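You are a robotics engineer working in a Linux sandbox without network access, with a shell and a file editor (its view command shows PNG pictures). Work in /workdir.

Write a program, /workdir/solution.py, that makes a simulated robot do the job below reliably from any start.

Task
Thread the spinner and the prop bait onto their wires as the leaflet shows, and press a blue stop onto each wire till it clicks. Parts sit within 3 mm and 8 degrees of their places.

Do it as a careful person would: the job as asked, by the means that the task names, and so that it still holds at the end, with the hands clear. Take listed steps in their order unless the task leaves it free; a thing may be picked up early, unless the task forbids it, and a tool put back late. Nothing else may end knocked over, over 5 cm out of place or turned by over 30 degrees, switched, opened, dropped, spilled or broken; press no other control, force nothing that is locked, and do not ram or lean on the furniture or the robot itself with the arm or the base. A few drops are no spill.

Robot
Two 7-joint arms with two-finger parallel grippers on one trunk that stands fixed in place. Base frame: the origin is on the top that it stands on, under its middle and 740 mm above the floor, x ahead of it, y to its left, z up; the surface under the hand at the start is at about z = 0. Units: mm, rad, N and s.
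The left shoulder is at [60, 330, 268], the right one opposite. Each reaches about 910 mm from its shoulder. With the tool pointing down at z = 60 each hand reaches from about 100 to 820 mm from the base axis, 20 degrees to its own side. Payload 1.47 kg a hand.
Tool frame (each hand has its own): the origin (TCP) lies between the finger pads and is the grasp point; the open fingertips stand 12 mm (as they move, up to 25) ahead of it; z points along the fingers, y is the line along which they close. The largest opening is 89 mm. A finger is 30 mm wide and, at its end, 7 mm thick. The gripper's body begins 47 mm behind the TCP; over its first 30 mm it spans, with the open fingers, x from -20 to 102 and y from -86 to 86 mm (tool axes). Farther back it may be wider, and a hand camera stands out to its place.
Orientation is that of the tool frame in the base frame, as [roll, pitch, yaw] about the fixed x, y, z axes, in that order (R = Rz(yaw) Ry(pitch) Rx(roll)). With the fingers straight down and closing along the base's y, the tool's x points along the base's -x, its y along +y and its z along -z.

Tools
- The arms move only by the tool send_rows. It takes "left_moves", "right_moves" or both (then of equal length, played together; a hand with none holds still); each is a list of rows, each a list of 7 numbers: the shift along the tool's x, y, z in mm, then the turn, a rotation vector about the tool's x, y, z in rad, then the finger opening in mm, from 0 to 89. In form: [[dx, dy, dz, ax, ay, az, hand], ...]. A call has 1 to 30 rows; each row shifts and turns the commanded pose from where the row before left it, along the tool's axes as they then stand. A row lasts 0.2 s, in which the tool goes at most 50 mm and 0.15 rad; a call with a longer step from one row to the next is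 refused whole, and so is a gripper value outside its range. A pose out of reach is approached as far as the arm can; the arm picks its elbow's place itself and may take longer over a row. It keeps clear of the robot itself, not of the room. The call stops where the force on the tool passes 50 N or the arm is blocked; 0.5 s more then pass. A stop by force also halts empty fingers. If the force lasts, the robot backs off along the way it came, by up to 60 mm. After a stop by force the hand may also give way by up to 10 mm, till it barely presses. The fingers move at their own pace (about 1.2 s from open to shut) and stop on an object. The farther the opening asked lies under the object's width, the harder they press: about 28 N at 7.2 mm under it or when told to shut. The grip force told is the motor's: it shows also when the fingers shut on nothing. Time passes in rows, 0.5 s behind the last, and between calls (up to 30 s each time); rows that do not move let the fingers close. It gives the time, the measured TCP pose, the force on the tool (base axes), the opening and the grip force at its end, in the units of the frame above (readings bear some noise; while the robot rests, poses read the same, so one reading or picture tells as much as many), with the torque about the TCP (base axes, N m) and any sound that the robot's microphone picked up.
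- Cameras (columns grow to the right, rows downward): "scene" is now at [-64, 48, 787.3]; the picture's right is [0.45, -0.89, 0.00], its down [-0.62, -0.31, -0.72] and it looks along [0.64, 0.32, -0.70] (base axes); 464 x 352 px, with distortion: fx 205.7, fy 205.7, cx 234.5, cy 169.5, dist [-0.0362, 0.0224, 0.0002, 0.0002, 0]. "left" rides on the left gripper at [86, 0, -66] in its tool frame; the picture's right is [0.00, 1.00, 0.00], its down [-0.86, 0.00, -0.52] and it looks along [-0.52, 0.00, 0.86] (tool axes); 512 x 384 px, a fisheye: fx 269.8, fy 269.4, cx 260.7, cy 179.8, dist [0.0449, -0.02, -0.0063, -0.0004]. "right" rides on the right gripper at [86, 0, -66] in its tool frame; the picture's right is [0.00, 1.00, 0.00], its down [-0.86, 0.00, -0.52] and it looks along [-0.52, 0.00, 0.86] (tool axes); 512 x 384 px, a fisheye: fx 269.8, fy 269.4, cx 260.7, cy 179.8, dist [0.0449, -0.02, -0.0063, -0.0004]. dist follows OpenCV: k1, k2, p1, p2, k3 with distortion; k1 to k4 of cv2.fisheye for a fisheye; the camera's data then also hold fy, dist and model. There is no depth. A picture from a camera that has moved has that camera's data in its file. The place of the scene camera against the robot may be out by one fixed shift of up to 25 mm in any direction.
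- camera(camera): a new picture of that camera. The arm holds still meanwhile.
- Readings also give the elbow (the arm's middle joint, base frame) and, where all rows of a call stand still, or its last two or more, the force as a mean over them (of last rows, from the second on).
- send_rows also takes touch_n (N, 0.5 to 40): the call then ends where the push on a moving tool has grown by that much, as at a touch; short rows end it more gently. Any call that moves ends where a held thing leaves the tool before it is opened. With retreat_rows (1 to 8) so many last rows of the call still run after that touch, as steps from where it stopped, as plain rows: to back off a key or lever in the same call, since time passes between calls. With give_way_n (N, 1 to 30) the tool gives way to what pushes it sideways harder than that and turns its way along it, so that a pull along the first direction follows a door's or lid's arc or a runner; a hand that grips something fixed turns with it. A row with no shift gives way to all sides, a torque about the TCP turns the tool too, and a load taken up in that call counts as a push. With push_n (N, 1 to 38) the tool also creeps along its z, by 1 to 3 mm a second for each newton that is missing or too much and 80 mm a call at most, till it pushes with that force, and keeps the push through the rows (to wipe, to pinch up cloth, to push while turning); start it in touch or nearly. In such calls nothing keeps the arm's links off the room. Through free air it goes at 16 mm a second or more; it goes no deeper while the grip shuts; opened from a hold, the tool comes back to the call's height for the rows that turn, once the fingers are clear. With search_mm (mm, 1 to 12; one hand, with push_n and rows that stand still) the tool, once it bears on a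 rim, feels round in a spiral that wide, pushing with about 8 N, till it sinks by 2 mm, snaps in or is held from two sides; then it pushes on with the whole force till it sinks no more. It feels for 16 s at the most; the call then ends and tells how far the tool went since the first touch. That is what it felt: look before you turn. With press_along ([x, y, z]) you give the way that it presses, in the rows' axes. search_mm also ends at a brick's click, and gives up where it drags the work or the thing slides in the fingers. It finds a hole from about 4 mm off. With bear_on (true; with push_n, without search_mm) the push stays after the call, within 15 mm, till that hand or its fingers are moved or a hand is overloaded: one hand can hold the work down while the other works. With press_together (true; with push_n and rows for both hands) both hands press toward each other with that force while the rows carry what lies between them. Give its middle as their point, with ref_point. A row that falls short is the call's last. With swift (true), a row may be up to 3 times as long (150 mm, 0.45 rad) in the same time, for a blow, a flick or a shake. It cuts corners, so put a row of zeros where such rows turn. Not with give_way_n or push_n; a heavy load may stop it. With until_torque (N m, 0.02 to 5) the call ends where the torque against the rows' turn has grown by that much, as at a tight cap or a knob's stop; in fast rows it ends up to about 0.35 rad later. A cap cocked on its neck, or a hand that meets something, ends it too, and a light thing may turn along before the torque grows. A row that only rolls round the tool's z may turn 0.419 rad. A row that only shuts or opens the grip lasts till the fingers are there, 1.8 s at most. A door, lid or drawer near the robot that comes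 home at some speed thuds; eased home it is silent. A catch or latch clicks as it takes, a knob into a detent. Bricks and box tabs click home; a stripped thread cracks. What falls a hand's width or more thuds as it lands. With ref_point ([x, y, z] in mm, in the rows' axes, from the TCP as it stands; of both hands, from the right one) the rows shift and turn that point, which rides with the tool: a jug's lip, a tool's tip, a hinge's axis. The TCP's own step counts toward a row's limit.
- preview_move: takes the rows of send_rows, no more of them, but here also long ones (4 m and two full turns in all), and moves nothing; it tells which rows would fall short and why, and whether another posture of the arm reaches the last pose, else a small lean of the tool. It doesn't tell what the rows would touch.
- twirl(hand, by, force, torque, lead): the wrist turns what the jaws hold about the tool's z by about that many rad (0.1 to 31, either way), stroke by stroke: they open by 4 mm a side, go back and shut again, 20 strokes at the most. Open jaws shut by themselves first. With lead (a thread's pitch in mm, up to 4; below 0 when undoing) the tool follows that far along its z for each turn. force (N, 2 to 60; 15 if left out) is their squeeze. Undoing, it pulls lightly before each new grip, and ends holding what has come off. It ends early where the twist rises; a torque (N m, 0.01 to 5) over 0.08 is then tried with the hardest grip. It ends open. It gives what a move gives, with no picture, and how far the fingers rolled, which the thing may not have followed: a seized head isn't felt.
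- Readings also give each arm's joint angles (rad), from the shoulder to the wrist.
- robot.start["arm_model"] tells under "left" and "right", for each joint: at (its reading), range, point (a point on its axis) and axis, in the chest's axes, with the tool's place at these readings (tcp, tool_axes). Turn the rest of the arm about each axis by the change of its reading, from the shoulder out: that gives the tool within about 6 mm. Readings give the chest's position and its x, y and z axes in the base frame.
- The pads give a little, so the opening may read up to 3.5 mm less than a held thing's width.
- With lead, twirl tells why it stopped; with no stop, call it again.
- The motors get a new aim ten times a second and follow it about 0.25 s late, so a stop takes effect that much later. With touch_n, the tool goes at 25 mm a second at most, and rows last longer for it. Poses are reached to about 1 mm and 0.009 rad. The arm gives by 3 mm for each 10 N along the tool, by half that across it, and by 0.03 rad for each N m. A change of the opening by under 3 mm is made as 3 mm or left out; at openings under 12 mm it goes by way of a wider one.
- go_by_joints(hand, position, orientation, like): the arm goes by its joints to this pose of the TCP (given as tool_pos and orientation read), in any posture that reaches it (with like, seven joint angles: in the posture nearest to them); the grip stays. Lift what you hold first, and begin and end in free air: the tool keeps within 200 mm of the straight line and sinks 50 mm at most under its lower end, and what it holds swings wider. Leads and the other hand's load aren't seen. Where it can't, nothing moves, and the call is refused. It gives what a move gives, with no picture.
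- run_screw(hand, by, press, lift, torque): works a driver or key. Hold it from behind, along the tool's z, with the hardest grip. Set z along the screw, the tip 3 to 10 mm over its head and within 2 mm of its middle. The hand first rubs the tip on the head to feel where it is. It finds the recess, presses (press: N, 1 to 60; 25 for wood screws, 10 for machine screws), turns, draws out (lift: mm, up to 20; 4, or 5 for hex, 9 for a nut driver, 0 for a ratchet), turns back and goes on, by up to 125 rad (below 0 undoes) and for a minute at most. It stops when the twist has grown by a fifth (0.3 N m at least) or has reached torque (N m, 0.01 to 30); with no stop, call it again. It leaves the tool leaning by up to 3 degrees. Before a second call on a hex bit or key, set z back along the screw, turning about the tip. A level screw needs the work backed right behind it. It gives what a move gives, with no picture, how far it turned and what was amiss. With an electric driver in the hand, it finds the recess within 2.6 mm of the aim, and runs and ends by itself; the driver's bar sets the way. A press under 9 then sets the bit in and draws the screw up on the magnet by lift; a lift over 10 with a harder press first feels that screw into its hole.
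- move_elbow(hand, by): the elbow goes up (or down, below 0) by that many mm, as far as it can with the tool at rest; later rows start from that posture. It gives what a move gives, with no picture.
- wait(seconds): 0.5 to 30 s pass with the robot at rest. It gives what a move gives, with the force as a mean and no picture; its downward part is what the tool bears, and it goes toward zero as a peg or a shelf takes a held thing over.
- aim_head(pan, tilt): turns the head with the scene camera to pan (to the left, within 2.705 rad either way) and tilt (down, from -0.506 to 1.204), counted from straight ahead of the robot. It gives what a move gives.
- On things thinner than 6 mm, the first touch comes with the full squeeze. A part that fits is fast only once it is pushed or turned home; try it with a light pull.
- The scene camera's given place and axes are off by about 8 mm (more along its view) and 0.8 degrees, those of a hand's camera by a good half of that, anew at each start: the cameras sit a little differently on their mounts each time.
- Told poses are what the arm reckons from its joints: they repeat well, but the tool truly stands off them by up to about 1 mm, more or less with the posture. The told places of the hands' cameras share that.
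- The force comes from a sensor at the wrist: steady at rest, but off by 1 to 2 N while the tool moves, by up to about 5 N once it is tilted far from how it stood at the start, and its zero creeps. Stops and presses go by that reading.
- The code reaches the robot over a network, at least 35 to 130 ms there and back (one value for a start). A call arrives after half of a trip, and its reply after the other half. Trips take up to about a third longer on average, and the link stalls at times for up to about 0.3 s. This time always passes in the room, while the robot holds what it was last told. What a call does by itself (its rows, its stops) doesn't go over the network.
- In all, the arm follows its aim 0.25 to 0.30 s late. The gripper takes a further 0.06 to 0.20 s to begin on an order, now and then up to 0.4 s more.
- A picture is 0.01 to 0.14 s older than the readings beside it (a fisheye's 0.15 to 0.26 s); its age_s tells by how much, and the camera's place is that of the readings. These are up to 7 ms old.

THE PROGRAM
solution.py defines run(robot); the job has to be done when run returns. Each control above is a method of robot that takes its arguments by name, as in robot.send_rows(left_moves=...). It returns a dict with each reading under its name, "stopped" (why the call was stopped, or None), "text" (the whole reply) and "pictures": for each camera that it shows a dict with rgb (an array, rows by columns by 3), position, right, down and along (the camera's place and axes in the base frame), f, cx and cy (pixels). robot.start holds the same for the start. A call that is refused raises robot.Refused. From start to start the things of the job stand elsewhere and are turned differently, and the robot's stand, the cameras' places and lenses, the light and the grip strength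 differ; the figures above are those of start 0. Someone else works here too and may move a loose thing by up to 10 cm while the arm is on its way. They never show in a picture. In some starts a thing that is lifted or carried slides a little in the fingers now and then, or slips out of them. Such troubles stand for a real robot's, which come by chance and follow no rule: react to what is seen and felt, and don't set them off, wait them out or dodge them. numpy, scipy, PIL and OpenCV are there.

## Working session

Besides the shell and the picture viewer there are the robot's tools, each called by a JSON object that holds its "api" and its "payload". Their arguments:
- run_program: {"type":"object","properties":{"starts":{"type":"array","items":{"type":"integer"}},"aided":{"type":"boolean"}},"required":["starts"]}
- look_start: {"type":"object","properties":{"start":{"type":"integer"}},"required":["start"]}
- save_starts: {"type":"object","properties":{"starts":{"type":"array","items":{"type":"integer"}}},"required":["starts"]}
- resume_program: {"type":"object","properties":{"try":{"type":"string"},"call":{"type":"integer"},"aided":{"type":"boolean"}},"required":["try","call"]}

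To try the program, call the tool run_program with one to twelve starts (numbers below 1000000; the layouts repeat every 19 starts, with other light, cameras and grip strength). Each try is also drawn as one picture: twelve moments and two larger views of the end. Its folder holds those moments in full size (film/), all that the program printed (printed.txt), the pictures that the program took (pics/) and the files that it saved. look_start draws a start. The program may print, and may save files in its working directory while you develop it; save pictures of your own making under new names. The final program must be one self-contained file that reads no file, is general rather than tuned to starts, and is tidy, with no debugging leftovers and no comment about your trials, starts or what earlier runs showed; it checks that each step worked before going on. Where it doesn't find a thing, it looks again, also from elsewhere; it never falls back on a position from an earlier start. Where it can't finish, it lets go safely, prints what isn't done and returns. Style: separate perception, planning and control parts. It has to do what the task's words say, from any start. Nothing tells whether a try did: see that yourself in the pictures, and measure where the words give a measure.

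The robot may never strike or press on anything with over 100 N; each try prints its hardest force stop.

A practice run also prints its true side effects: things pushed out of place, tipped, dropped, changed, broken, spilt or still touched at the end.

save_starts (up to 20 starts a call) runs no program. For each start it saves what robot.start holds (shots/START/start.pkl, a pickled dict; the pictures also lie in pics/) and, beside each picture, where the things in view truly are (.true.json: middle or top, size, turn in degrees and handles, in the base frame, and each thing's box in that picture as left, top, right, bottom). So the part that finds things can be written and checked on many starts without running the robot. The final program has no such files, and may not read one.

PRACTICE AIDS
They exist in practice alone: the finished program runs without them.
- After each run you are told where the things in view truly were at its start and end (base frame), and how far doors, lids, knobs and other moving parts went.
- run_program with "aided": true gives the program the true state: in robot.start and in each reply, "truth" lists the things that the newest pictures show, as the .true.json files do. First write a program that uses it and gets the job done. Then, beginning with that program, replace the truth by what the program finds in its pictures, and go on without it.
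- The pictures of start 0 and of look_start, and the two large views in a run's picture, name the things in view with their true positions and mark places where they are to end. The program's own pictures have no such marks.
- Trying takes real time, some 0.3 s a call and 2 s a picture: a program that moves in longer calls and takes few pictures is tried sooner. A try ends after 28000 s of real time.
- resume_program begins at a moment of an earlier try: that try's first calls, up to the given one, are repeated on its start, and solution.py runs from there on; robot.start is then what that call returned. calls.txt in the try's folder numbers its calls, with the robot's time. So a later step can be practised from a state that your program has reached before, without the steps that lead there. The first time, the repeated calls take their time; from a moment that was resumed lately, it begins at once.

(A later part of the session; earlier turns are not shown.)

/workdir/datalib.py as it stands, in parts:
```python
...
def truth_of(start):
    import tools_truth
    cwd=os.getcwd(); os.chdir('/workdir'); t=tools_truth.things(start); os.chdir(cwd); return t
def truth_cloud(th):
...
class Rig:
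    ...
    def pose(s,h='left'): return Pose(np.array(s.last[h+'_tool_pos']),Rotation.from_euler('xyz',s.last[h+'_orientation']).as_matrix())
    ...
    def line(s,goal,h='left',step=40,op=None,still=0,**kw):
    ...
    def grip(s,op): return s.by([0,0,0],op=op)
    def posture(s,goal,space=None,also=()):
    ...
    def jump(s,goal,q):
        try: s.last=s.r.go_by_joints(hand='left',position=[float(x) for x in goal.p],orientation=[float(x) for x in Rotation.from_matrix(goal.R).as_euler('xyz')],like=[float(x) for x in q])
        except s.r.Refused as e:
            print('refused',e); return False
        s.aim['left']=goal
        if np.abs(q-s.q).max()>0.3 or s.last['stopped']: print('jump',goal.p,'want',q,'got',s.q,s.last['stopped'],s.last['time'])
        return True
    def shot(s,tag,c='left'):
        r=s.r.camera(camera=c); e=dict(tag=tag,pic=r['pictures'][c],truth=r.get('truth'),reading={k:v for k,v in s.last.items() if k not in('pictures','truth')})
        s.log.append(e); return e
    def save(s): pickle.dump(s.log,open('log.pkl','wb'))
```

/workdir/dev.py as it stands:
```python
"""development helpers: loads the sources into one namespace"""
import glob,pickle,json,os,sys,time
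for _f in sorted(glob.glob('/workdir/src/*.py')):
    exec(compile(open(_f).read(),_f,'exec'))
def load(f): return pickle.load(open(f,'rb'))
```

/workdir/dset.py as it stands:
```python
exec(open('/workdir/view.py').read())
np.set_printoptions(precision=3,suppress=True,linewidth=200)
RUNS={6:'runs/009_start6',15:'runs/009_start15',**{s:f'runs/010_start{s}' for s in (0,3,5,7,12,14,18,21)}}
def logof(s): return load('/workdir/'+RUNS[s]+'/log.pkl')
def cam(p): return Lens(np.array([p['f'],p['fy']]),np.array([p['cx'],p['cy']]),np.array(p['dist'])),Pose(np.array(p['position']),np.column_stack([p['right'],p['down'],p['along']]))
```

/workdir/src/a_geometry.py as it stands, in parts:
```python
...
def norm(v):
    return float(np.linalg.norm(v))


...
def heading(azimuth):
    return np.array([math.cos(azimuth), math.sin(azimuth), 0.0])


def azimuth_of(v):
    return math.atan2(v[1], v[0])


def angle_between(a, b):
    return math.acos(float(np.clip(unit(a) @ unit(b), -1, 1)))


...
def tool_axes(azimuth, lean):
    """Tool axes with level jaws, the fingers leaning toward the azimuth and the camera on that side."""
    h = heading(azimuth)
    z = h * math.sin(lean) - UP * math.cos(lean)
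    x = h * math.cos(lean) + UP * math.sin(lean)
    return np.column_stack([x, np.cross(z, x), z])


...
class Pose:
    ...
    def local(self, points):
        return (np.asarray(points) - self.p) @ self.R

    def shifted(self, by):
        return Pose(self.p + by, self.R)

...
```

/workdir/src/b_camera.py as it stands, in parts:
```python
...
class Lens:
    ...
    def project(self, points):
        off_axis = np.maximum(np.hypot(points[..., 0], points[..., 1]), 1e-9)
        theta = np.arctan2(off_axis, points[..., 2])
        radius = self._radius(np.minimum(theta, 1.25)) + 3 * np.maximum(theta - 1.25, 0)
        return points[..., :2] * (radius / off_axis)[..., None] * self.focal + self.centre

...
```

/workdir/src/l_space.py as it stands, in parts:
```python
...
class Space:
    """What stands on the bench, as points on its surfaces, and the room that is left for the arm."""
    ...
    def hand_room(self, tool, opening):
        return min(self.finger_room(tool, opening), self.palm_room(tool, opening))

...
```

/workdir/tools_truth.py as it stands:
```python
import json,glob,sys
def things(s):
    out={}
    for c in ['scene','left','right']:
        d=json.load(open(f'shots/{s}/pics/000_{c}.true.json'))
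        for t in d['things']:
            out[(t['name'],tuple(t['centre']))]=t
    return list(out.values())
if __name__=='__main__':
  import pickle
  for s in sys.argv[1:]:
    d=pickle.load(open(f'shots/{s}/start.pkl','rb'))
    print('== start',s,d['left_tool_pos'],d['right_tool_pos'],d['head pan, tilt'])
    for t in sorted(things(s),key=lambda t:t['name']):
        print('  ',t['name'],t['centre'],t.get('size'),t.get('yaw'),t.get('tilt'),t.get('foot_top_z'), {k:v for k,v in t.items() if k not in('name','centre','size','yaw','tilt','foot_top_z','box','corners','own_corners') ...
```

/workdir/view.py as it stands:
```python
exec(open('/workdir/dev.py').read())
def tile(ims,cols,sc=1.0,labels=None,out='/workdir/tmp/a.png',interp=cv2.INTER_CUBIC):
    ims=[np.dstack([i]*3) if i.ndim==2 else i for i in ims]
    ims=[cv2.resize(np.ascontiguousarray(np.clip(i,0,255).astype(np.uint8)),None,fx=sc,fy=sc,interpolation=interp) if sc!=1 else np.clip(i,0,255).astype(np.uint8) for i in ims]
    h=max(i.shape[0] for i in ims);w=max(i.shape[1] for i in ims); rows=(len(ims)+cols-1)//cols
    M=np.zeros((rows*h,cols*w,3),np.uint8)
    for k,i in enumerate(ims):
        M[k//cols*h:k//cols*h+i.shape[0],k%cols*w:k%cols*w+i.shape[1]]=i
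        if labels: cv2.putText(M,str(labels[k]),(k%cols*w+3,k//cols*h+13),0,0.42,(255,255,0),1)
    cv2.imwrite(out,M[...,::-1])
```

View /workdir/tmp/a.png

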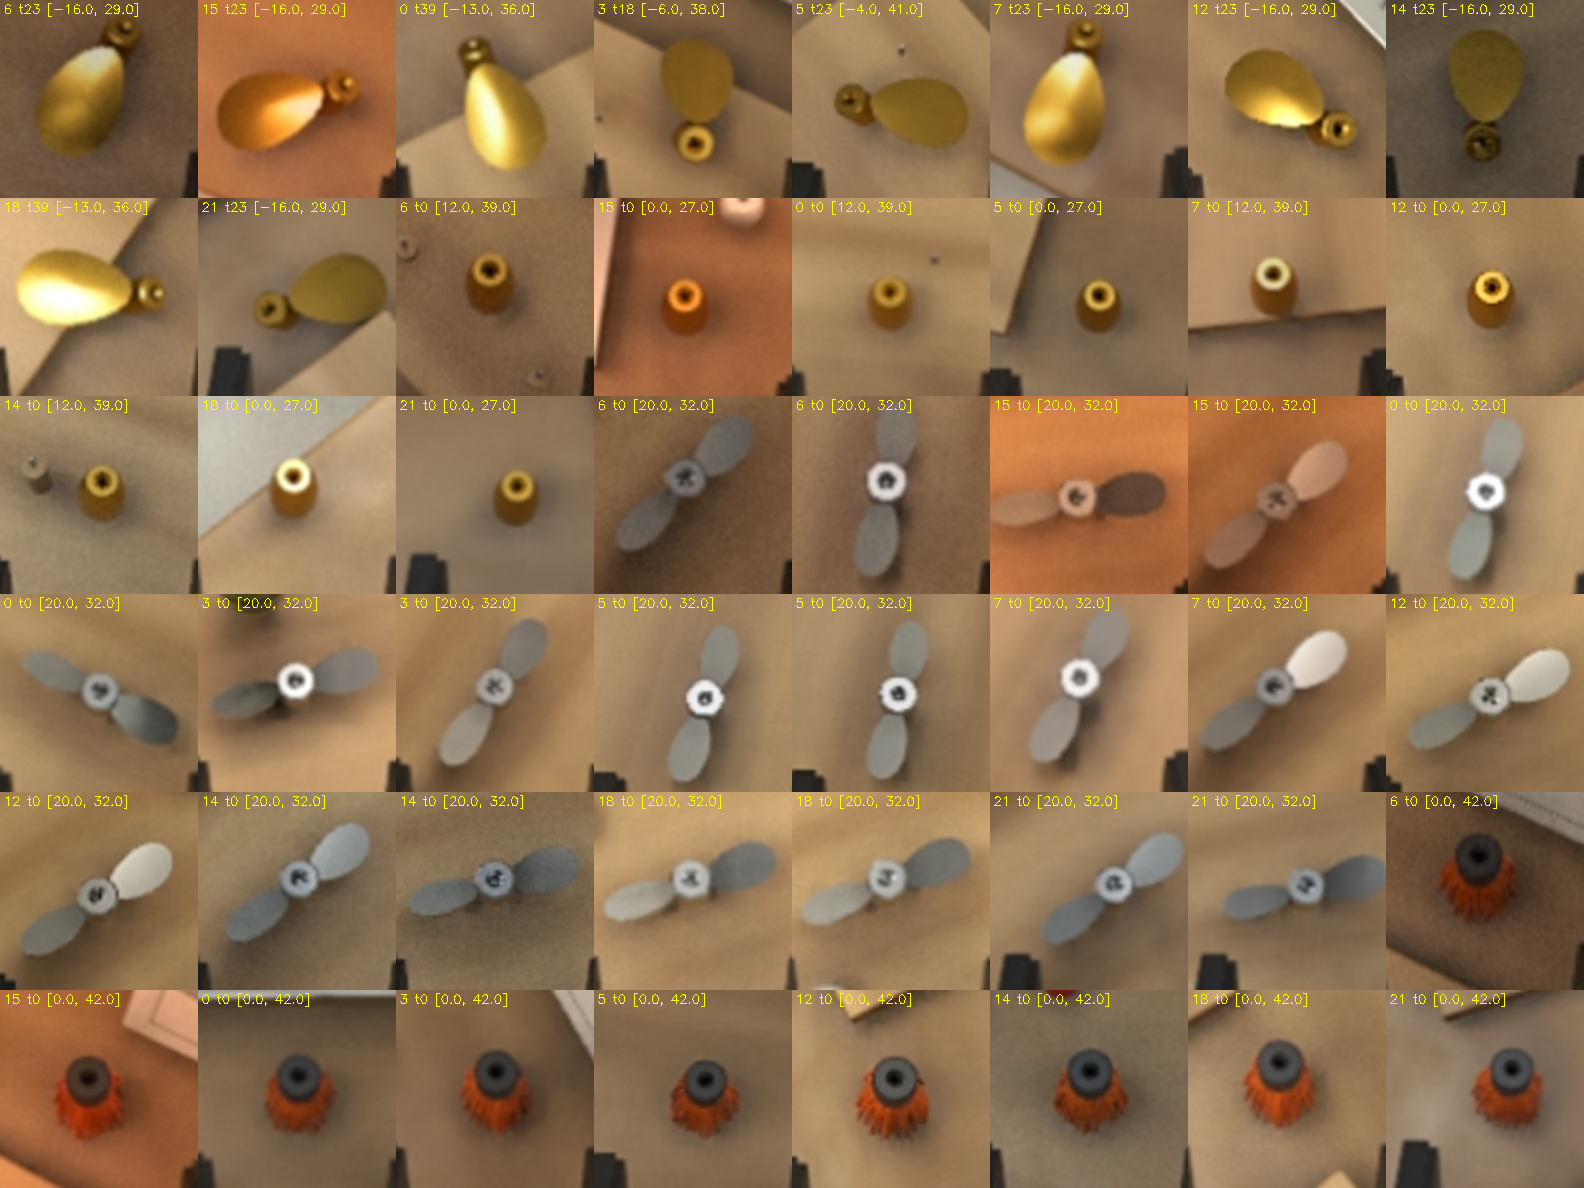

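```bash
cd /workdir; cat > tmp/c2.py <<'E'
exec(open('/workdir/dset.py').read())
for s in (0,6,3):
    L=logof(s)
    seen=set()
    for e in L:
        for t in e['truth']:
            if t['name'] not in seen and (t['name']=='spinner blade' or s==6 and 'shirt' not in t['name']): seen.add(t['name']); print(s,{k:v for k,v in t.items() if k!='box'})
E
python3 tmp/c2.py; cat > tmp/c3.py <<'E'
exec(open('/workdir/dset.py').read())
import tools_truth
for s in range(19):
    th=tools_truth.things(s)
    h=[t for t in th if t['name']=='wire holder'][0]; b=[t for t in th if t['name']=='spinner blade']
    print(s,h['centre'],h['yaw'],'| blade',[(t['centre'],t['yaw'],t.get('tilt'),t['foot_top_z']) for t in b],'| boards',[(t['centre'],t['yaw']) for t in th if t['name']=='lure parts board'])
E
python3 tmp/c3.py
```

```text
0 {'name': 'spinner blade', 'centre': [731.0, 573.0, 11.0], 'size': [40.0, 25.0, 30.0], 'yaw': -137.0, 'tilt': 39, 'foot_top_z': [-13.0, 36.0]}
6 {'name': 'wire holder', 'centre': [607.0, 323.0, 88.0], 'size': [180.0, 80.0, 176.0], 'yaw': -13.0, 'tilt': 0, 'foot_top_z': [0.0, 176.0]}
6 {'name': 'lure skirt', 'centre': [811.0, 375.0, 21.0], 'size': [26.0, 23.0, 42.0], 'yaw': 62.0, 'tilt': 0, 'foot_top_z': [0.0, 42.0]}
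6 {'name': 'bullet weight', 'centre': [653.0, 563.0, 26.0], 'size': [16.0, 14.0, 27.0], 'yaw': -174.0, 'tilt': 0, 'foot_top_z': [12.0, 39.0]}
6 {'name': 'red bead', 'centre': [431.0, 317.0, 7.0], 'size': [15.0, 13.0, 14.0], 'yaw': -160.0, 'tilt': 0, 'foot_top_z': [0.0, 14.0]}
6 {'name': 'spinner blade', 'centre': [520.0, 527.0, 6.0], 'size': [40.0, 25.0, 30.0], 'yaw': 130.0, 'tilt': 23, 'foot_top_z': [-16.0, 29.0]}
6 {'name': 'white bead', 'centre': [296.0, 228.0, 7.0], 'size': [15.0, 13.0, 14.0], 'yaw': 52.0, 'tilt': 0, 'foot_top_z': [0.0, 14.0]}
6 {'name': 'lure propeller', 'centre': [417.0, 233.0, 26.0], 'size': [54.0, 12.0, 12.0], 'yaw': -133.0, 'tilt': 0, 'foot_top_z': [20.0, 32.0]}
6 {'name': 'striped lure body', 'centre': [527.0, 258.0, 11.0], 'size': [26.0, 26.0, 48.0], 'yaw': -43.0, 'tilt': 83, 'foot_top_z': [-9.0, 31.0]}
6 {'name': 'lure head', 'centre': [599.0, 614.0, 13.0], 'size': [25.0, 25.0, 25.0], 'yaw': -43.0, 'tilt': 0, 'foot_top_z': [0.0, 25.0]}
6 {'name': 'wire stop', 'centre': [536.0, 241.0, 7.0], 'size': [12.0, 12.0, 14.0], 'yaw': -21.0, 'tilt': 0, 'foot_top_z': [0.0, 14.0]}
6 {'name': 'lure parts board', 'centre': [714.0, 502.0, 21.0], 'size': [125.0, 250.0, 42.0], 'yaw': -135.0, 'tilt': 0, 'foot_top_z': [0.0, 42.0]}
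6 {'name': 'thumb nut', 'centre': [794.0, 684.0, 20.0], 'size': [26.0, 26.0, 15.0], 'yaw': -135.0, 'tilt': 0, 'foot_top_z': [12.0, 27.0]}
6 {'name': 'long spacer', 'centre': [917.0, 562.0, 37.0], 'size': [15.0, 15.0, 50.0], 'yaw': -135.0, 'tilt': 0, 'foot_top_z': [12.0, 62.0]}
6 {'name': 'leaflet', 'centre': [777.0, 163.0, 133.0], 'size': [420.0, 193.0, 265.0], 'yaw': -135.0, 'tilt': 0, 'foot_top_z': [0.0, 265.0]}
6 {'name': 'short spacer', 'centre': [878.0, 602.0, 24.0], 'size': [15.0, 15.0, 24.0], 'yaw': -135.0, 'tilt': 0, 'foot_top_z': [12.0, 36.0]}
3 {'name': 'spinner blade', 'centre': [807.0, 401.0, 16.0], 'size': [40.0, 25.0, 30.0], 'yaw': -27.0, 'tilt': 18, 'foot_top_z': [-6.0, 38.0]}
0 [643.0, 297.0, 88.0] -134.0 | blade [([731.0, 573.0, 11.0], -137.0, 39, [-13.0, 36.0])] | boards [([478.0, 206.0, 14.0], -137.0)]
1 [610.0, 348.0, 88.0] 36.0 | blade [([710.0, 681.0, 6.0], 43.0, 23, [-16.0, 29.0])] | boards [([431.0, 181.0, 14.0], -139.0)]
2 [611.0, 316.0, 88.0] -109.0 | blade [([850.0, 518.0, 6.0], -54.0, 23, [-16.0, 29.0])] | boards [([401.0, 226.0, 14.0], -142.0)]
3 [568.0, 380.0, 88.0] 171.0 | blade [([807.0, 401.0, 16.0], -27.0, 18, [-6.0, 38.0])] | boards [([399.0, 252.0, 14.0], -122.0)]
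4 [646.0, 370.0, 88.0] -123.0 | blade [([578.0, 519.0, 6.0], -62.0, 23, [-16.0, 29.0])] | boards [([464.0, 232.0, 14.0], -136.0)]
5 [590.0, 292.0, 88.0] -32.0 | blade [([750.0, 478.0, 18.0], -80.0, 23, [-4.0, 41.0])] | boards [([438.0, 226.0, 14.0], -135.0)]
6 [607.0, 323.0, 88.0] -13.0 | blade [([520.0, 527.0, 6.0], 130.0, 23, [-16.0, 29.0])] | boards [([441.0, 210.0, 14.0], -133.0)]
7 [644.0, 282.0, 88.0] -143.0 | blade [([620.0, 646.0, 6.0], 152.0, 23, [-16.0, 29.0])] | boards [([402.0, 240.0, 14.0], -144.0)]
8 [580.0, 369.0, 88.0] -135.0 | blade [([504.0, 453.0, 6.0], -39.0, 23, [-16.0, 29.0])] | boards [([445.0, 199.0, 14.0], -133.0)]
9 [586.0, 325.0, 88.0] -13.0 | blade [([411.0, 379.0, 6.0], -168.0, 23, [-16.0, 29.0])] | boards [([438.0, 226.0, 14.0], -135.0)]
10 [632.0, 328.0, 88.0] -133.0 | blade [([672.0, 555.0, 18.0], -45.0, 23, [-4.0, 41.0])] | boards [([443.0, 196.0, 14.0], -133.0)]
11 [569.0, 331.0, 88.0] 122.0 | blade [([670.0, 517.0, 18.0], -14.0, 23, [-4.0, 41.0])] | boards [([424.0, 265.0, 14.0], -131.0)]
12 [619.0, 322.0, 88.0] -135.0 | blade [([547.0, 354.0, 6.0], 54.0, 23, [-16.0, 29.0])] | boards [([413.0, 245.0, 14.0], -146.0)]
13 [618.0, 332.0, 88.0] -146.0 | blade [([530.0, 529.0, 6.0], 85.0, 23, [-16.0, 29.0])] | boards [([417.0, 236.0, 14.0], -125.0)]
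14 [627.0, 329.0, 88.0] -126.0 | blade [([558.0, 402.0, 6.0], -72.0, 23, [-16.0, 29.0])] | boards [([436.0, 208.0, 14.0], -141.0)]
15 [641.0, 393.0, 88.0] 135.0 | blade [([521.0, 539.0, 6.0], 78.0, 23, [-16.0, 29.0])] | boards [([464.0, 225.0, 14.0], -140.0)]
16 [602.0, 399.0, 88.0] 125.0 | blade [([588.0, 615.0, 6.0], 33.0, 23, [-16.0, 29.0])] | boards [([426.0, 243.0, 14.0], -144.0), ([714.0, 502.0, 21.0], -135.0)]
17 [612.0, 357.0, 88.0] 44.0 | blade [([552.0, 475.0, 6.0], 101.0, 23, [-16.0, 29.0])] | boards [([435.0, 209.0, 14.0], -141.0)]
18 [642.0, 316.0, 88.0] -135.0 | blade [([638.0, 505.0, 11.0], 79.0, 39, [-13.0, 36.0])] | boards [([459.0, 225.0, 14.0], -130.0)]
```

```bash
cd /workdir; cat > tmp/c4.py <<'E'
exec(open('/workdir/dset.py').read())
ims=[];lab=[]
for s in (14,21,5,12,7,6):
    for e in logof(s):
      if e['tag'][0] in('near','top') and e['tag'][1]=='spinner blade':
        l,P=cam(e['pic']); t=[t for t in e['truth'] if t['name']=='spinner blade'][0]; c=np.array(t['centre'])
        h=heading(math.radians(t['yaw'])); n=np.cross(UP,h)
        g=np.stack(np.meshgrid(np.arange(-35,35,.2),np.arange(-20,20,.2)),-1)
        uv=l.project(P.local(c+UP*6+g[...,:1]*h-g[...,1:]*n)).astype(np.float32)
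        im=cv2.remap(e['pic']['rgb'],uv[...,0],uv[...,1],cv2.INTER_CUBIC); cv2.circle(im,(175,100),2,(255,0,0),-1)
        ims.append(im); lab.append(f"{s} {e['tag'][0]}")
tile(ims,4,1,lab)
E
python3 tmp/c4.py; python3 tools_truth.py 14
```

```text
== start 14 [341.1, 493.4, 285.4] [389.6, 38.7, 316.0] [0.36, 0.846]
   blue t-shirt [241.0, 24.0, 30.0] None None None None {'top_z': 99.0, 'lies_open': 0.19, 'neck': [176.0, -1.0, 5.0]}
   bullet weight [659.0, 544.0, 26.0] [16.0, 14.0, 27.0] -75.0 0 [12.0, 39.0] {}
   lure head [798.0, 370.0, 13.0] [25.0, 25.0, 25.0] 33.0 0 [0.0, 25.0] {}
   lure parts board [436.0, 208.0, 14.0] [125.0, 250.0, 28.0] -141.0 0 [0.0, 28.0] {}
   lure propeller [415.0, 234.0, 26.0] [54.0, 12.0, 12.0] -141.0 0 [20.0, 32.0] {}
   lure propeller [455.0, 185.0, 26.0] [54.0, 12.0, 12.0] -141.0 0 [20.0, 32.0] {}
   lure skirt [553.0, 493.0, 21.0] [26.0, 23.0, 42.0] -139.0 0 [0.0, 42.0] {}
   red bead [598.0, 482.0, 7.0] [15.0, 13.0, 14.0] -124.0 0 [0.0, 14.0] {}
   red bead [492.0, 297.0, 7.0] [15.0, 13.0, 14.0] 129.0 0 [0.0, 14.0] {}
   spinner blade [558.0, 402.0, 6.0] [40.0, 25.0, 30.0] -72.0 23 [-16.0, 29.0] {}
   striped lure body [308.0, 303.0, 24.0] [26.0, 26.0, 48.0] 141.0 0 [0.0, 48.0] {}
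   white bead [450.0, 48.0, 7.0] [15.0, 13.0, 14.0] 30.0 0 [0.0, 14.0] {}
   white bead [631.0, 208.0, 7.0] [15.0, 13.0, 14.0] -38.0 0 [0.0, 14.0] {}
   wire holder [627.0, 329.0, 88.0] [180.0, 80.0, 176.0] -126.0 0 [0.0, 176.0] {}
   wire stop [767.0, 501.0, 19.0] [12.0, 12.0, 14.0] -114.0 0 [12.0, 26.0] {}
   wire stop [498.0, 370.0, 7.0] [12.0, 12.0, 14.0] 53.0 0 [0.0, 14.0] {}
```

View /workdir/tmp/a.png

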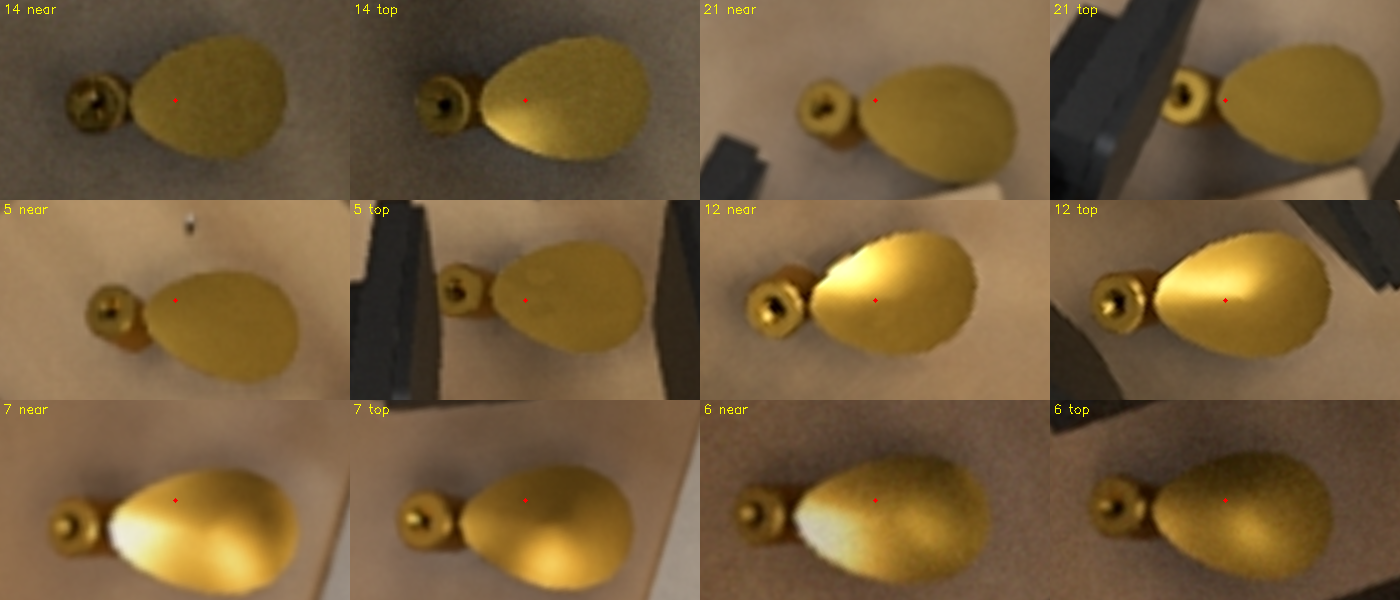

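```bash
cd /workdir; python3 tools_truth.py 9 | cut -c1-100; cat > solution.py <<'E'
exec(open('/workdir/datalib.py').read())
def find(tr,name,near):
    c=[t for t in tr if t['name']==name]
    return min(c,key=lambda t:norm(np.array(t['centre'])-near)) if c else None
def brief(t): return None if t is None else (t['centre'],t.get('tilt'),t.get('yaw'))
def run(robot):
    r=Rig(robot); K=r.K
    th=truth_of(9)
    r.line(Pose(np.array([330,-200,350.]),r.pose('right').R),'right')
    RR=tool_axes(math.pi/2,math.pi/2)
    r.last=robot.go_by_joints(hand='right',position=[450.,20.,230.],orientation=[float(x) for x in Rotation.from_matrix(RR).as_euler('xyz')]); r.aim['right']=r.pose('right')
    r.line(r.pose().shifted(UP*(330-r.pose().p[2])))
    P=np.array([450,32,306.])
    for name,gz in [('spinner blade',0),('lure propeller',6),('striped lure body',30),('lure skirt',36),('bullet weight',10),('lure head',11),('white bead',7),('wire stop',7)]:
        t=[t for t in th if t['name']==name][0]
        sp=Space(K,truth_cloud([x for x in th if x is not t]))
        done=False
        for attempt in range(2):
            c=np.array(t['centre']); lean=math.radians(46); G=np.array([-11.5,0,20.5]); yaw=math.radians(t['yaw']); tilt=0
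            p=c*[1,1,0]+UP*(t['foot_top_z'][0]+gz); rad=azimuth_of(c-K.shoulder); azs=[rad+d for d in (0,.4,-.4,.8,-.8,1.2,-1.2)]
            if gz>=10: G=np.array([-9,0,18.5])
            if name=='spinner blade': p=c-heading(yaw)*15+UP*2; azs=[yaw+math.pi]; lean=math.radians(25); G=np.array([-11.5,0,19.5]); tilt=math.radians(23)
            if name=='lure propeller': azs=[yaw+math.pi]
            op=t['size'][1]+14 if tilt==0 else 32
            for az in azs:
                R=tool_axes(az,lean); g=Pose(p-R@G,R); hi=Pose(g.p*[1,1,0]+UP*300,R)
                if min(sp.hand_room(g.shifted(UP*z),op) for z in (0,30,80,140))<3: continue
                q,cost=r.posture(hi,sp,(g,))
                if cost<900: break
            else: print('no plan',name); break
            if attempt==0: r.jump(hi,q)
            r.line(g.shifted(UP*35),op=op); e=r.shot(('pre',name)); t2=find(e['truth'],name,c)
            if norm(np.array(t2['centre'])-c)>2: t.update(t2); continue
            r.line(g.shifted(UP*8)); st=r.line(g,step=2,touch_n=4); r.grip(0)
            print(name,'stop' if st else '',r.last['left_opening'],r.last['left_grip_force'],r.F); done=True; break
        if not done: continue
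        r.line(g.shifted(UP*30),step=10); e=r.shot(('held',name)); print('   ',brief(t),'->',brief(find(e['truth'],name,c)),r.last['left_opening'])
        r.line(hi); q0=r.q
        R=tool_axes(-math.pi/2,lean+tilt); s=Pose(P-R@G,R); s0=s.shifted(np.array([0,70,30.]))
        q,_=r.posture(s0); r.jump(s0,q); r.line(s); r.shot(('show',name),'right'); r.shot(('showL',name))
        R=tool_axes(-math.pi/2,math.radians(85)); r.line(Pose(P+UP*15-R@G,R)); r.shot(('under',name),'right')
        if name in('spinner blade','lure propeller'):
            for da in (-1.0,):
                R=tool_axes(-math.pi/2+da,lean+tilt); r.line(Pose(P-R@G,R)); r.shot(('side',name),'right')
        r.line(s0); r.jump(hi,q0); r.line(g.shifted(UP*12)); st=r.line(g.shifted(UP*0.5),step=2,touch_n=3,give_way_n=1); r.aim['left']=r.pose(); r.grip(op); r.line(g.shifted(UP*50),step=10); r.line(hi)
    r.save()
E
```

```text
== start 9 [374.2, 473.5, 314.9] [387.1, 55.7, 293.0] [0.496, 0.874]
   blue t-shirt [241.0, 24.0, 30.0] None None None None {'top_z': 99.0, 'lies_open': 0.19, 'neck': [
   bullet weight [739.0, 461.0, 26.0] [16.0, 14.0, 27.0] 86.0 0 [12.0, 39.0] {}
   lure head [690.0, 682.0, 13.0] [25.0, 25.0, 25.0] -109.0 0 [0.0, 25.0] {}
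   lure parts board [438.0, 226.0, 14.0] [125.0, 250.0, 28.0] -135.0 0 [0.0, 28.0] {}
   lure propeller [415.0, 250.0, 26.0] [54.0, 12.0, 12.0] -135.0 0 [20.0, 32.0] {}
   lure propeller [460.0, 205.0, 26.0] [54.0, 12.0, 12.0] -135.0 0 [20.0, 32.0] {}
   lure skirt [770.0, 371.0, 21.0] [26.0, 23.0, 42.0] 152.0 0 [0.0, 42.0] {}
   red bead [351.0, 197.0, 7.0] [15.0, 13.0, 14.0] -152.0 0 [0.0, 14.0] {}
   red bead [769.0, 576.0, 7.0] [15.0, 13.0, 14.0] 123.0 0 [0.0, 14.0] {}
   spinner blade [411.0, 379.0, 6.0] [40.0, 25.0, 30.0] -168.0 23 [-16.0, 29.0] {}
   striped lure body [409.0, 143.0, 24.0] [26.0, 26.0, 48.0] -167.0 0 [0.0, 48.0] {}
   white bead [503.0, 245.0, 19.0] [15.0, 13.0, 14.0] -152.0 0 [12.0, 26.0] {}
   white bead [809.0, 474.0, 19.0] [15.0, 13.0, 14.0] 78.0 0 [12.0, 26.0] {}
   wire holder [586.0, 325.0, 88.0] [180.0, 80.0, 176.0] -13.0 0 [0.0, 176.0] {}
   wire stop [618.0, 660.0, 7.0] [12.0, 12.0, 14.0] -24.0 0 [0.0, 14.0] {}
   wire stop [284.0, 312.0, 7.0] [12.0, 12.0, 14.0] 113.0 0 [0.0, 14.0] {}
```

{"api": "run_program", "payload": {"starts": [9], "aided": true}}

```text
start 9: the program ran to its end; ended at 250 s after 183 calls; force stops 0; side effects: none; picture: runs/014_start9/film.png
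truly, at the start (base frame, mm): wire holder middle [586.0, 325.0, 88.0], turned -13.0 degrees; lure skirt middle [770.0, 371.0, 21.0], turned 152.0 degrees; bullet weight middle [739.0, 461.0, 26.0], turned 86.0 degrees; red bead middle [351.0, 197.0, 7.0], turned -152.0 degrees; spinner blade middle [411.0, 379.0, 6.0], turned -168.0 degrees; white bead middle [503.0, 245.0, 19.0], turned -152.0 degrees; lure propeller middle [415.0, 250.0, 26.0], turned -135.0 degrees; white bead middle [809.0, 474.0, 19.0], turned 78.0 degrees; striped lure body middle [409.0, 143.0, 24.0], turned -167.0 degrees; red bead middle [769.0, 576.0, 7.0], turned 123.0 degrees; lure head middle [690.0, 682.0, 13.0], turned -109.0 degrees; lure propeller middle [460.0, 205.0, 26.0], turned -135.0 degrees; wire stop middle [618.0, 660.0, 7.0], turned -24.0 degrees; wire stop middle [284.0, 312.0, 7.0], turned 113.0 degrees; blue t-shirt middle [241.0, 24.0, 30.0], its own corners (two of the hem, then the upper outer ends) [[345.0, 79.0, 3.0], [204.0, 67.0, 2.0], [205.0, 47.0, 14.0], [321.0, -2.0, 1.0]], the middle of its top edge [176.0, -1.0, 5.0], 19% lying open; lure parts board middle [438.0, 226.0, 14.0], turned -135.0 degrees
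truly, at the end (base frame, mm): wire holder middle [586.0, 325.0, 88.0], turned -13.0 degrees; lure skirt middle [792.0, 354.0, 13.0], turned -132.0 degrees; red bead middle [351.0, 197.0, 7.0], turned -152.0 degrees; spinner blade middle [410.0, 380.0, 6.0], turned -170.0 degrees; lure propeller middle [415.0, 250.0, 26.0], turned -135.0 degrees; striped lure body middle [408.0, 143.0, 24.0], turned -163.0 degrees; lure head middle [683.0, 678.0, 13.0], turned -128.0 degrees; lure propeller middle [460.0, 205.0, 26.0], turned -135.0 degrees; wire stop middle [617.0, 660.0, 7.0], turned -24.0 degrees; lure parts board middle [698.0, 504.0, 21.0], turned -128.0 degrees; spacer board middle [875.0, 641.0, 10.0], turned -135.0 degrees
<frozen runpy>:88: UserWarning: Gimbal lock detected. Setting third angle to zero since it is not possible to uniquely determine all angles.
spinner blade  10.5 27.5 [-0.6 -0.4 -1. ]
    ([411.0, 379.0, 6.0], 23, -168.0) -> ([410.0, 380.0, 36.0], 23, -169.0) 10.5
lure propeller  10.5 27.7 [-0.5 -1.9 -2.2]
    ([415.0, 250.0, 26.0], 0, -135.0) -> ([414.0, 250.0, 55.0], 0, -135.0) 10.5
refused it found no way there; nothing moved
striped lure body  24.2 28.1 [ 0.2  0.8 -0.5]
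    ([409.0, 143.0, 24.0], 0, -167.0) -> ([408.0, 144.0, 54.0], 1, -163.0) 24.2
refused it found no way there; nothing moved
lure skirt  14.4 27.7 [-0.5  0.3 -1.9]
    ([770.0, 371.0, 21.0], 0, 152.0) -> ([770.0, 371.0, 51.0], 1, 152.0) 14.4
bullet weight  13.7 27.9 [-1.1 -0.7 -2.6]
    ([739.0, 461.0, 26.0], 0, 86.0) -> ([738.0, 461.0, 26.0], 0, 69.0) 9.4
jump [732.07 459.66 300.  ] want [-0.2   0.69  0.01  1.97 -0.   -0.32 -0.01] got [-0.18  0.26 -0.01  1.89  0.    0.2   0.  ] None 150.3
lure head  25.4 28.3 [-0.9 -0.7 -2.4]
    ([690.0, 682.0, 13.0], 0, -109.0) -> ([689.0, 682.0, 42.0], 0, -109.0) 25.4
white bead  14.4 27.5 [-0.6 -0.2 -2.3]
    ([503.0, 245.0, 19.0], 0, -152.0) -> ([503.0, 246.0, 49.0], 0, -152.0) 14.4
wire stop  12.1 27.9 [-1.1 -0.9 -2.4]
    ([618.0, 660.0, 7.0], 0, -24.0) -> ([618.0, 660.0, 37.0], 0, -24.0) 12.1
```

```bash
cd /workdir; cat > tmp/v6.py <<'E'
exec(open('/workdir/dset.py').read())
L=load('runs/014_start9/log.pkl'); ims=[];lab=[]
for e in L:
    if e['tag'][0] in('show','under','side'):
        ims.append((e['pic']['rgb'][0:240,140:380]/255.)**.75*255); lab.append(e['tag'])
tile(ims,6,1.1,lab)
E
python3 tmp/v6.py
```

```text
(no output)
```

View /workdir/tmp/a.png

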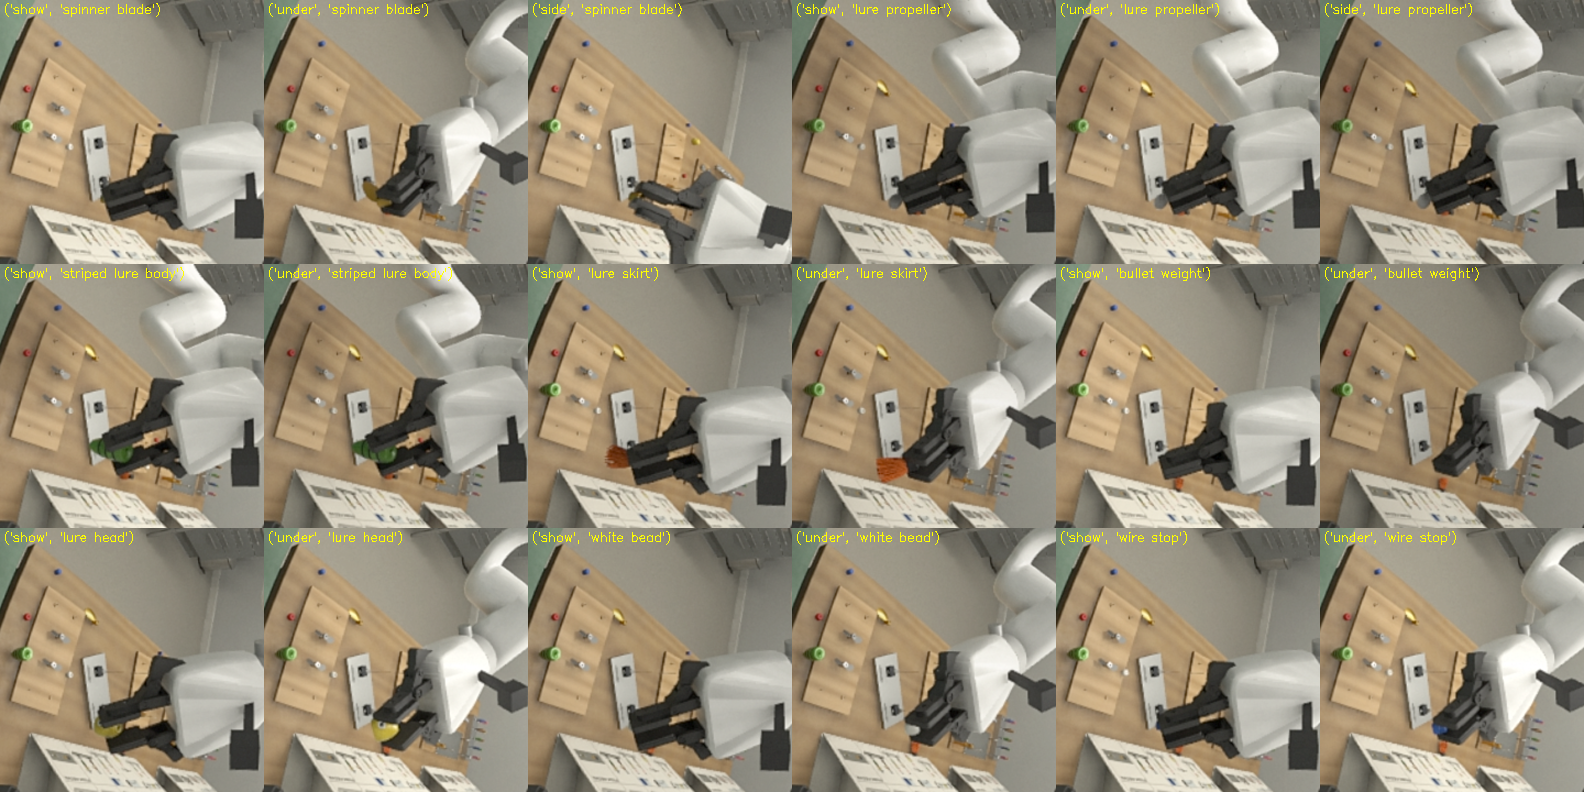

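```bash
cd /workdir; cat > tmp/v6.py <<'E'
exec(open('/workdir/dset.py').read())
L=load('runs/014_start9/log.pkl'); ims=[];lab=[]
for e in L:
    if e['tag'][0] in('pre','held','showL'):
        ims.append((e['pic']['rgb'][190:330,195:325]/255.)**.75*255); lab.append(e['tag'])
    if e['tag'][0] in('showL','under'):
        t=[t for t in e['truth'] if t['name']==e['tag'][1]]; t=max(t,key=lambda t:t['centre'][2]) if t else {}
        r=e['reading']; T=Pose(np.array(r['left_tool_pos']),Rotation.from_euler('xyz',r['left_orientation']).as_matrix())
        print(e['tag'],t.get('centre'),t.get('tilt'),T.local(np.array(t.get('centre',[0,0,0]))),r['left_opening'],'lean',math.degrees(angle_between(T.R[:,2],-UP)))
print(r['right_tool_pos'],r['right_orientation'])
tile(ims,6,2,lab)
E
python3 tmp/v6.py
```

```text
('showL', 'spinner blade') [450.0, 45.0, 298.0] 0 [-26.67    0.245  15.352] 10.5 lean 48.07122427756265
('under', 'spinner blade') [450.0, 38.0, 307.0] 37 [-26.328   0.263  14.81 ] 10.5 lean 85.08517838082547
('showL', 'lure propeller') [449.0, 43.0, 304.0] 0 [-11.805  -0.121  20.148] 10.5 lean 45.89450507392155
('under', 'lure propeller') [448.0, 43.0, 304.0] 2 [-11.804   0.726  20.376] 10.5 lean 48.01576678153236
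('showL', 'striped lure body') [443.0, 49.0, 297.0] 1 [-13.43    0.378  21.635] 24.2 lean 45.894277789778265
('under', 'striped lure body') [442.0, 45.0, 297.0] 4 [-13.389   0.389  21.838] 24.2 lean 49.218148705361536
('showL', 'lure skirt') [450.0, 33.0, 291.0] 1 [-20.249  -0.216  28.679] 14.4 lean 45.89478789107596
('under', 'lure skirt') [451.0, 23.0, 309.0] 39 [-20.204  -0.303  28.838] 14.4 lean 85.08499514748513
('showL', 'bullet weight') None None [-206.834  449.385  255.811] 0.0 lean 45.83669418534409
('under', 'bullet weight') None None [-326.738  450.071   77.446] 0.0 lean 85.08549018230167
('showL', 'lure head') [450.0, 33.0, 307.0] 0 [-9.003  0.037 17.31 ] 25.4 lean 46.008867917288825
('under', 'lure head') [450.0, 34.0, 321.0] 39 [-8.991  0.233 16.832] 25.4 lean 85.0866916082905
('showL', 'white bead') [450.0, 33.0, 306.0] 0 [-11.837  -0.313  19.829] 14.4 lean 45.893929143033276
('under', 'white bead') [451.0, 33.0, 321.0] 39 [-11.763  -0.41   20.124] 14.4 lean 84.9136470458502
('showL', 'wire stop') [450.0, 32.0, 305.0] 0 [-11.658   0.021  21.059] 12.1 lean 46.12310707880896
('under', 'wire stop') [450.0, 33.0, 321.0] 39 [-11.831   0.094  19.987] 12.1 lean 85.08610838133619
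[376.1, -112.8, 452.5] [2.147, -0.169, 3.024]
```

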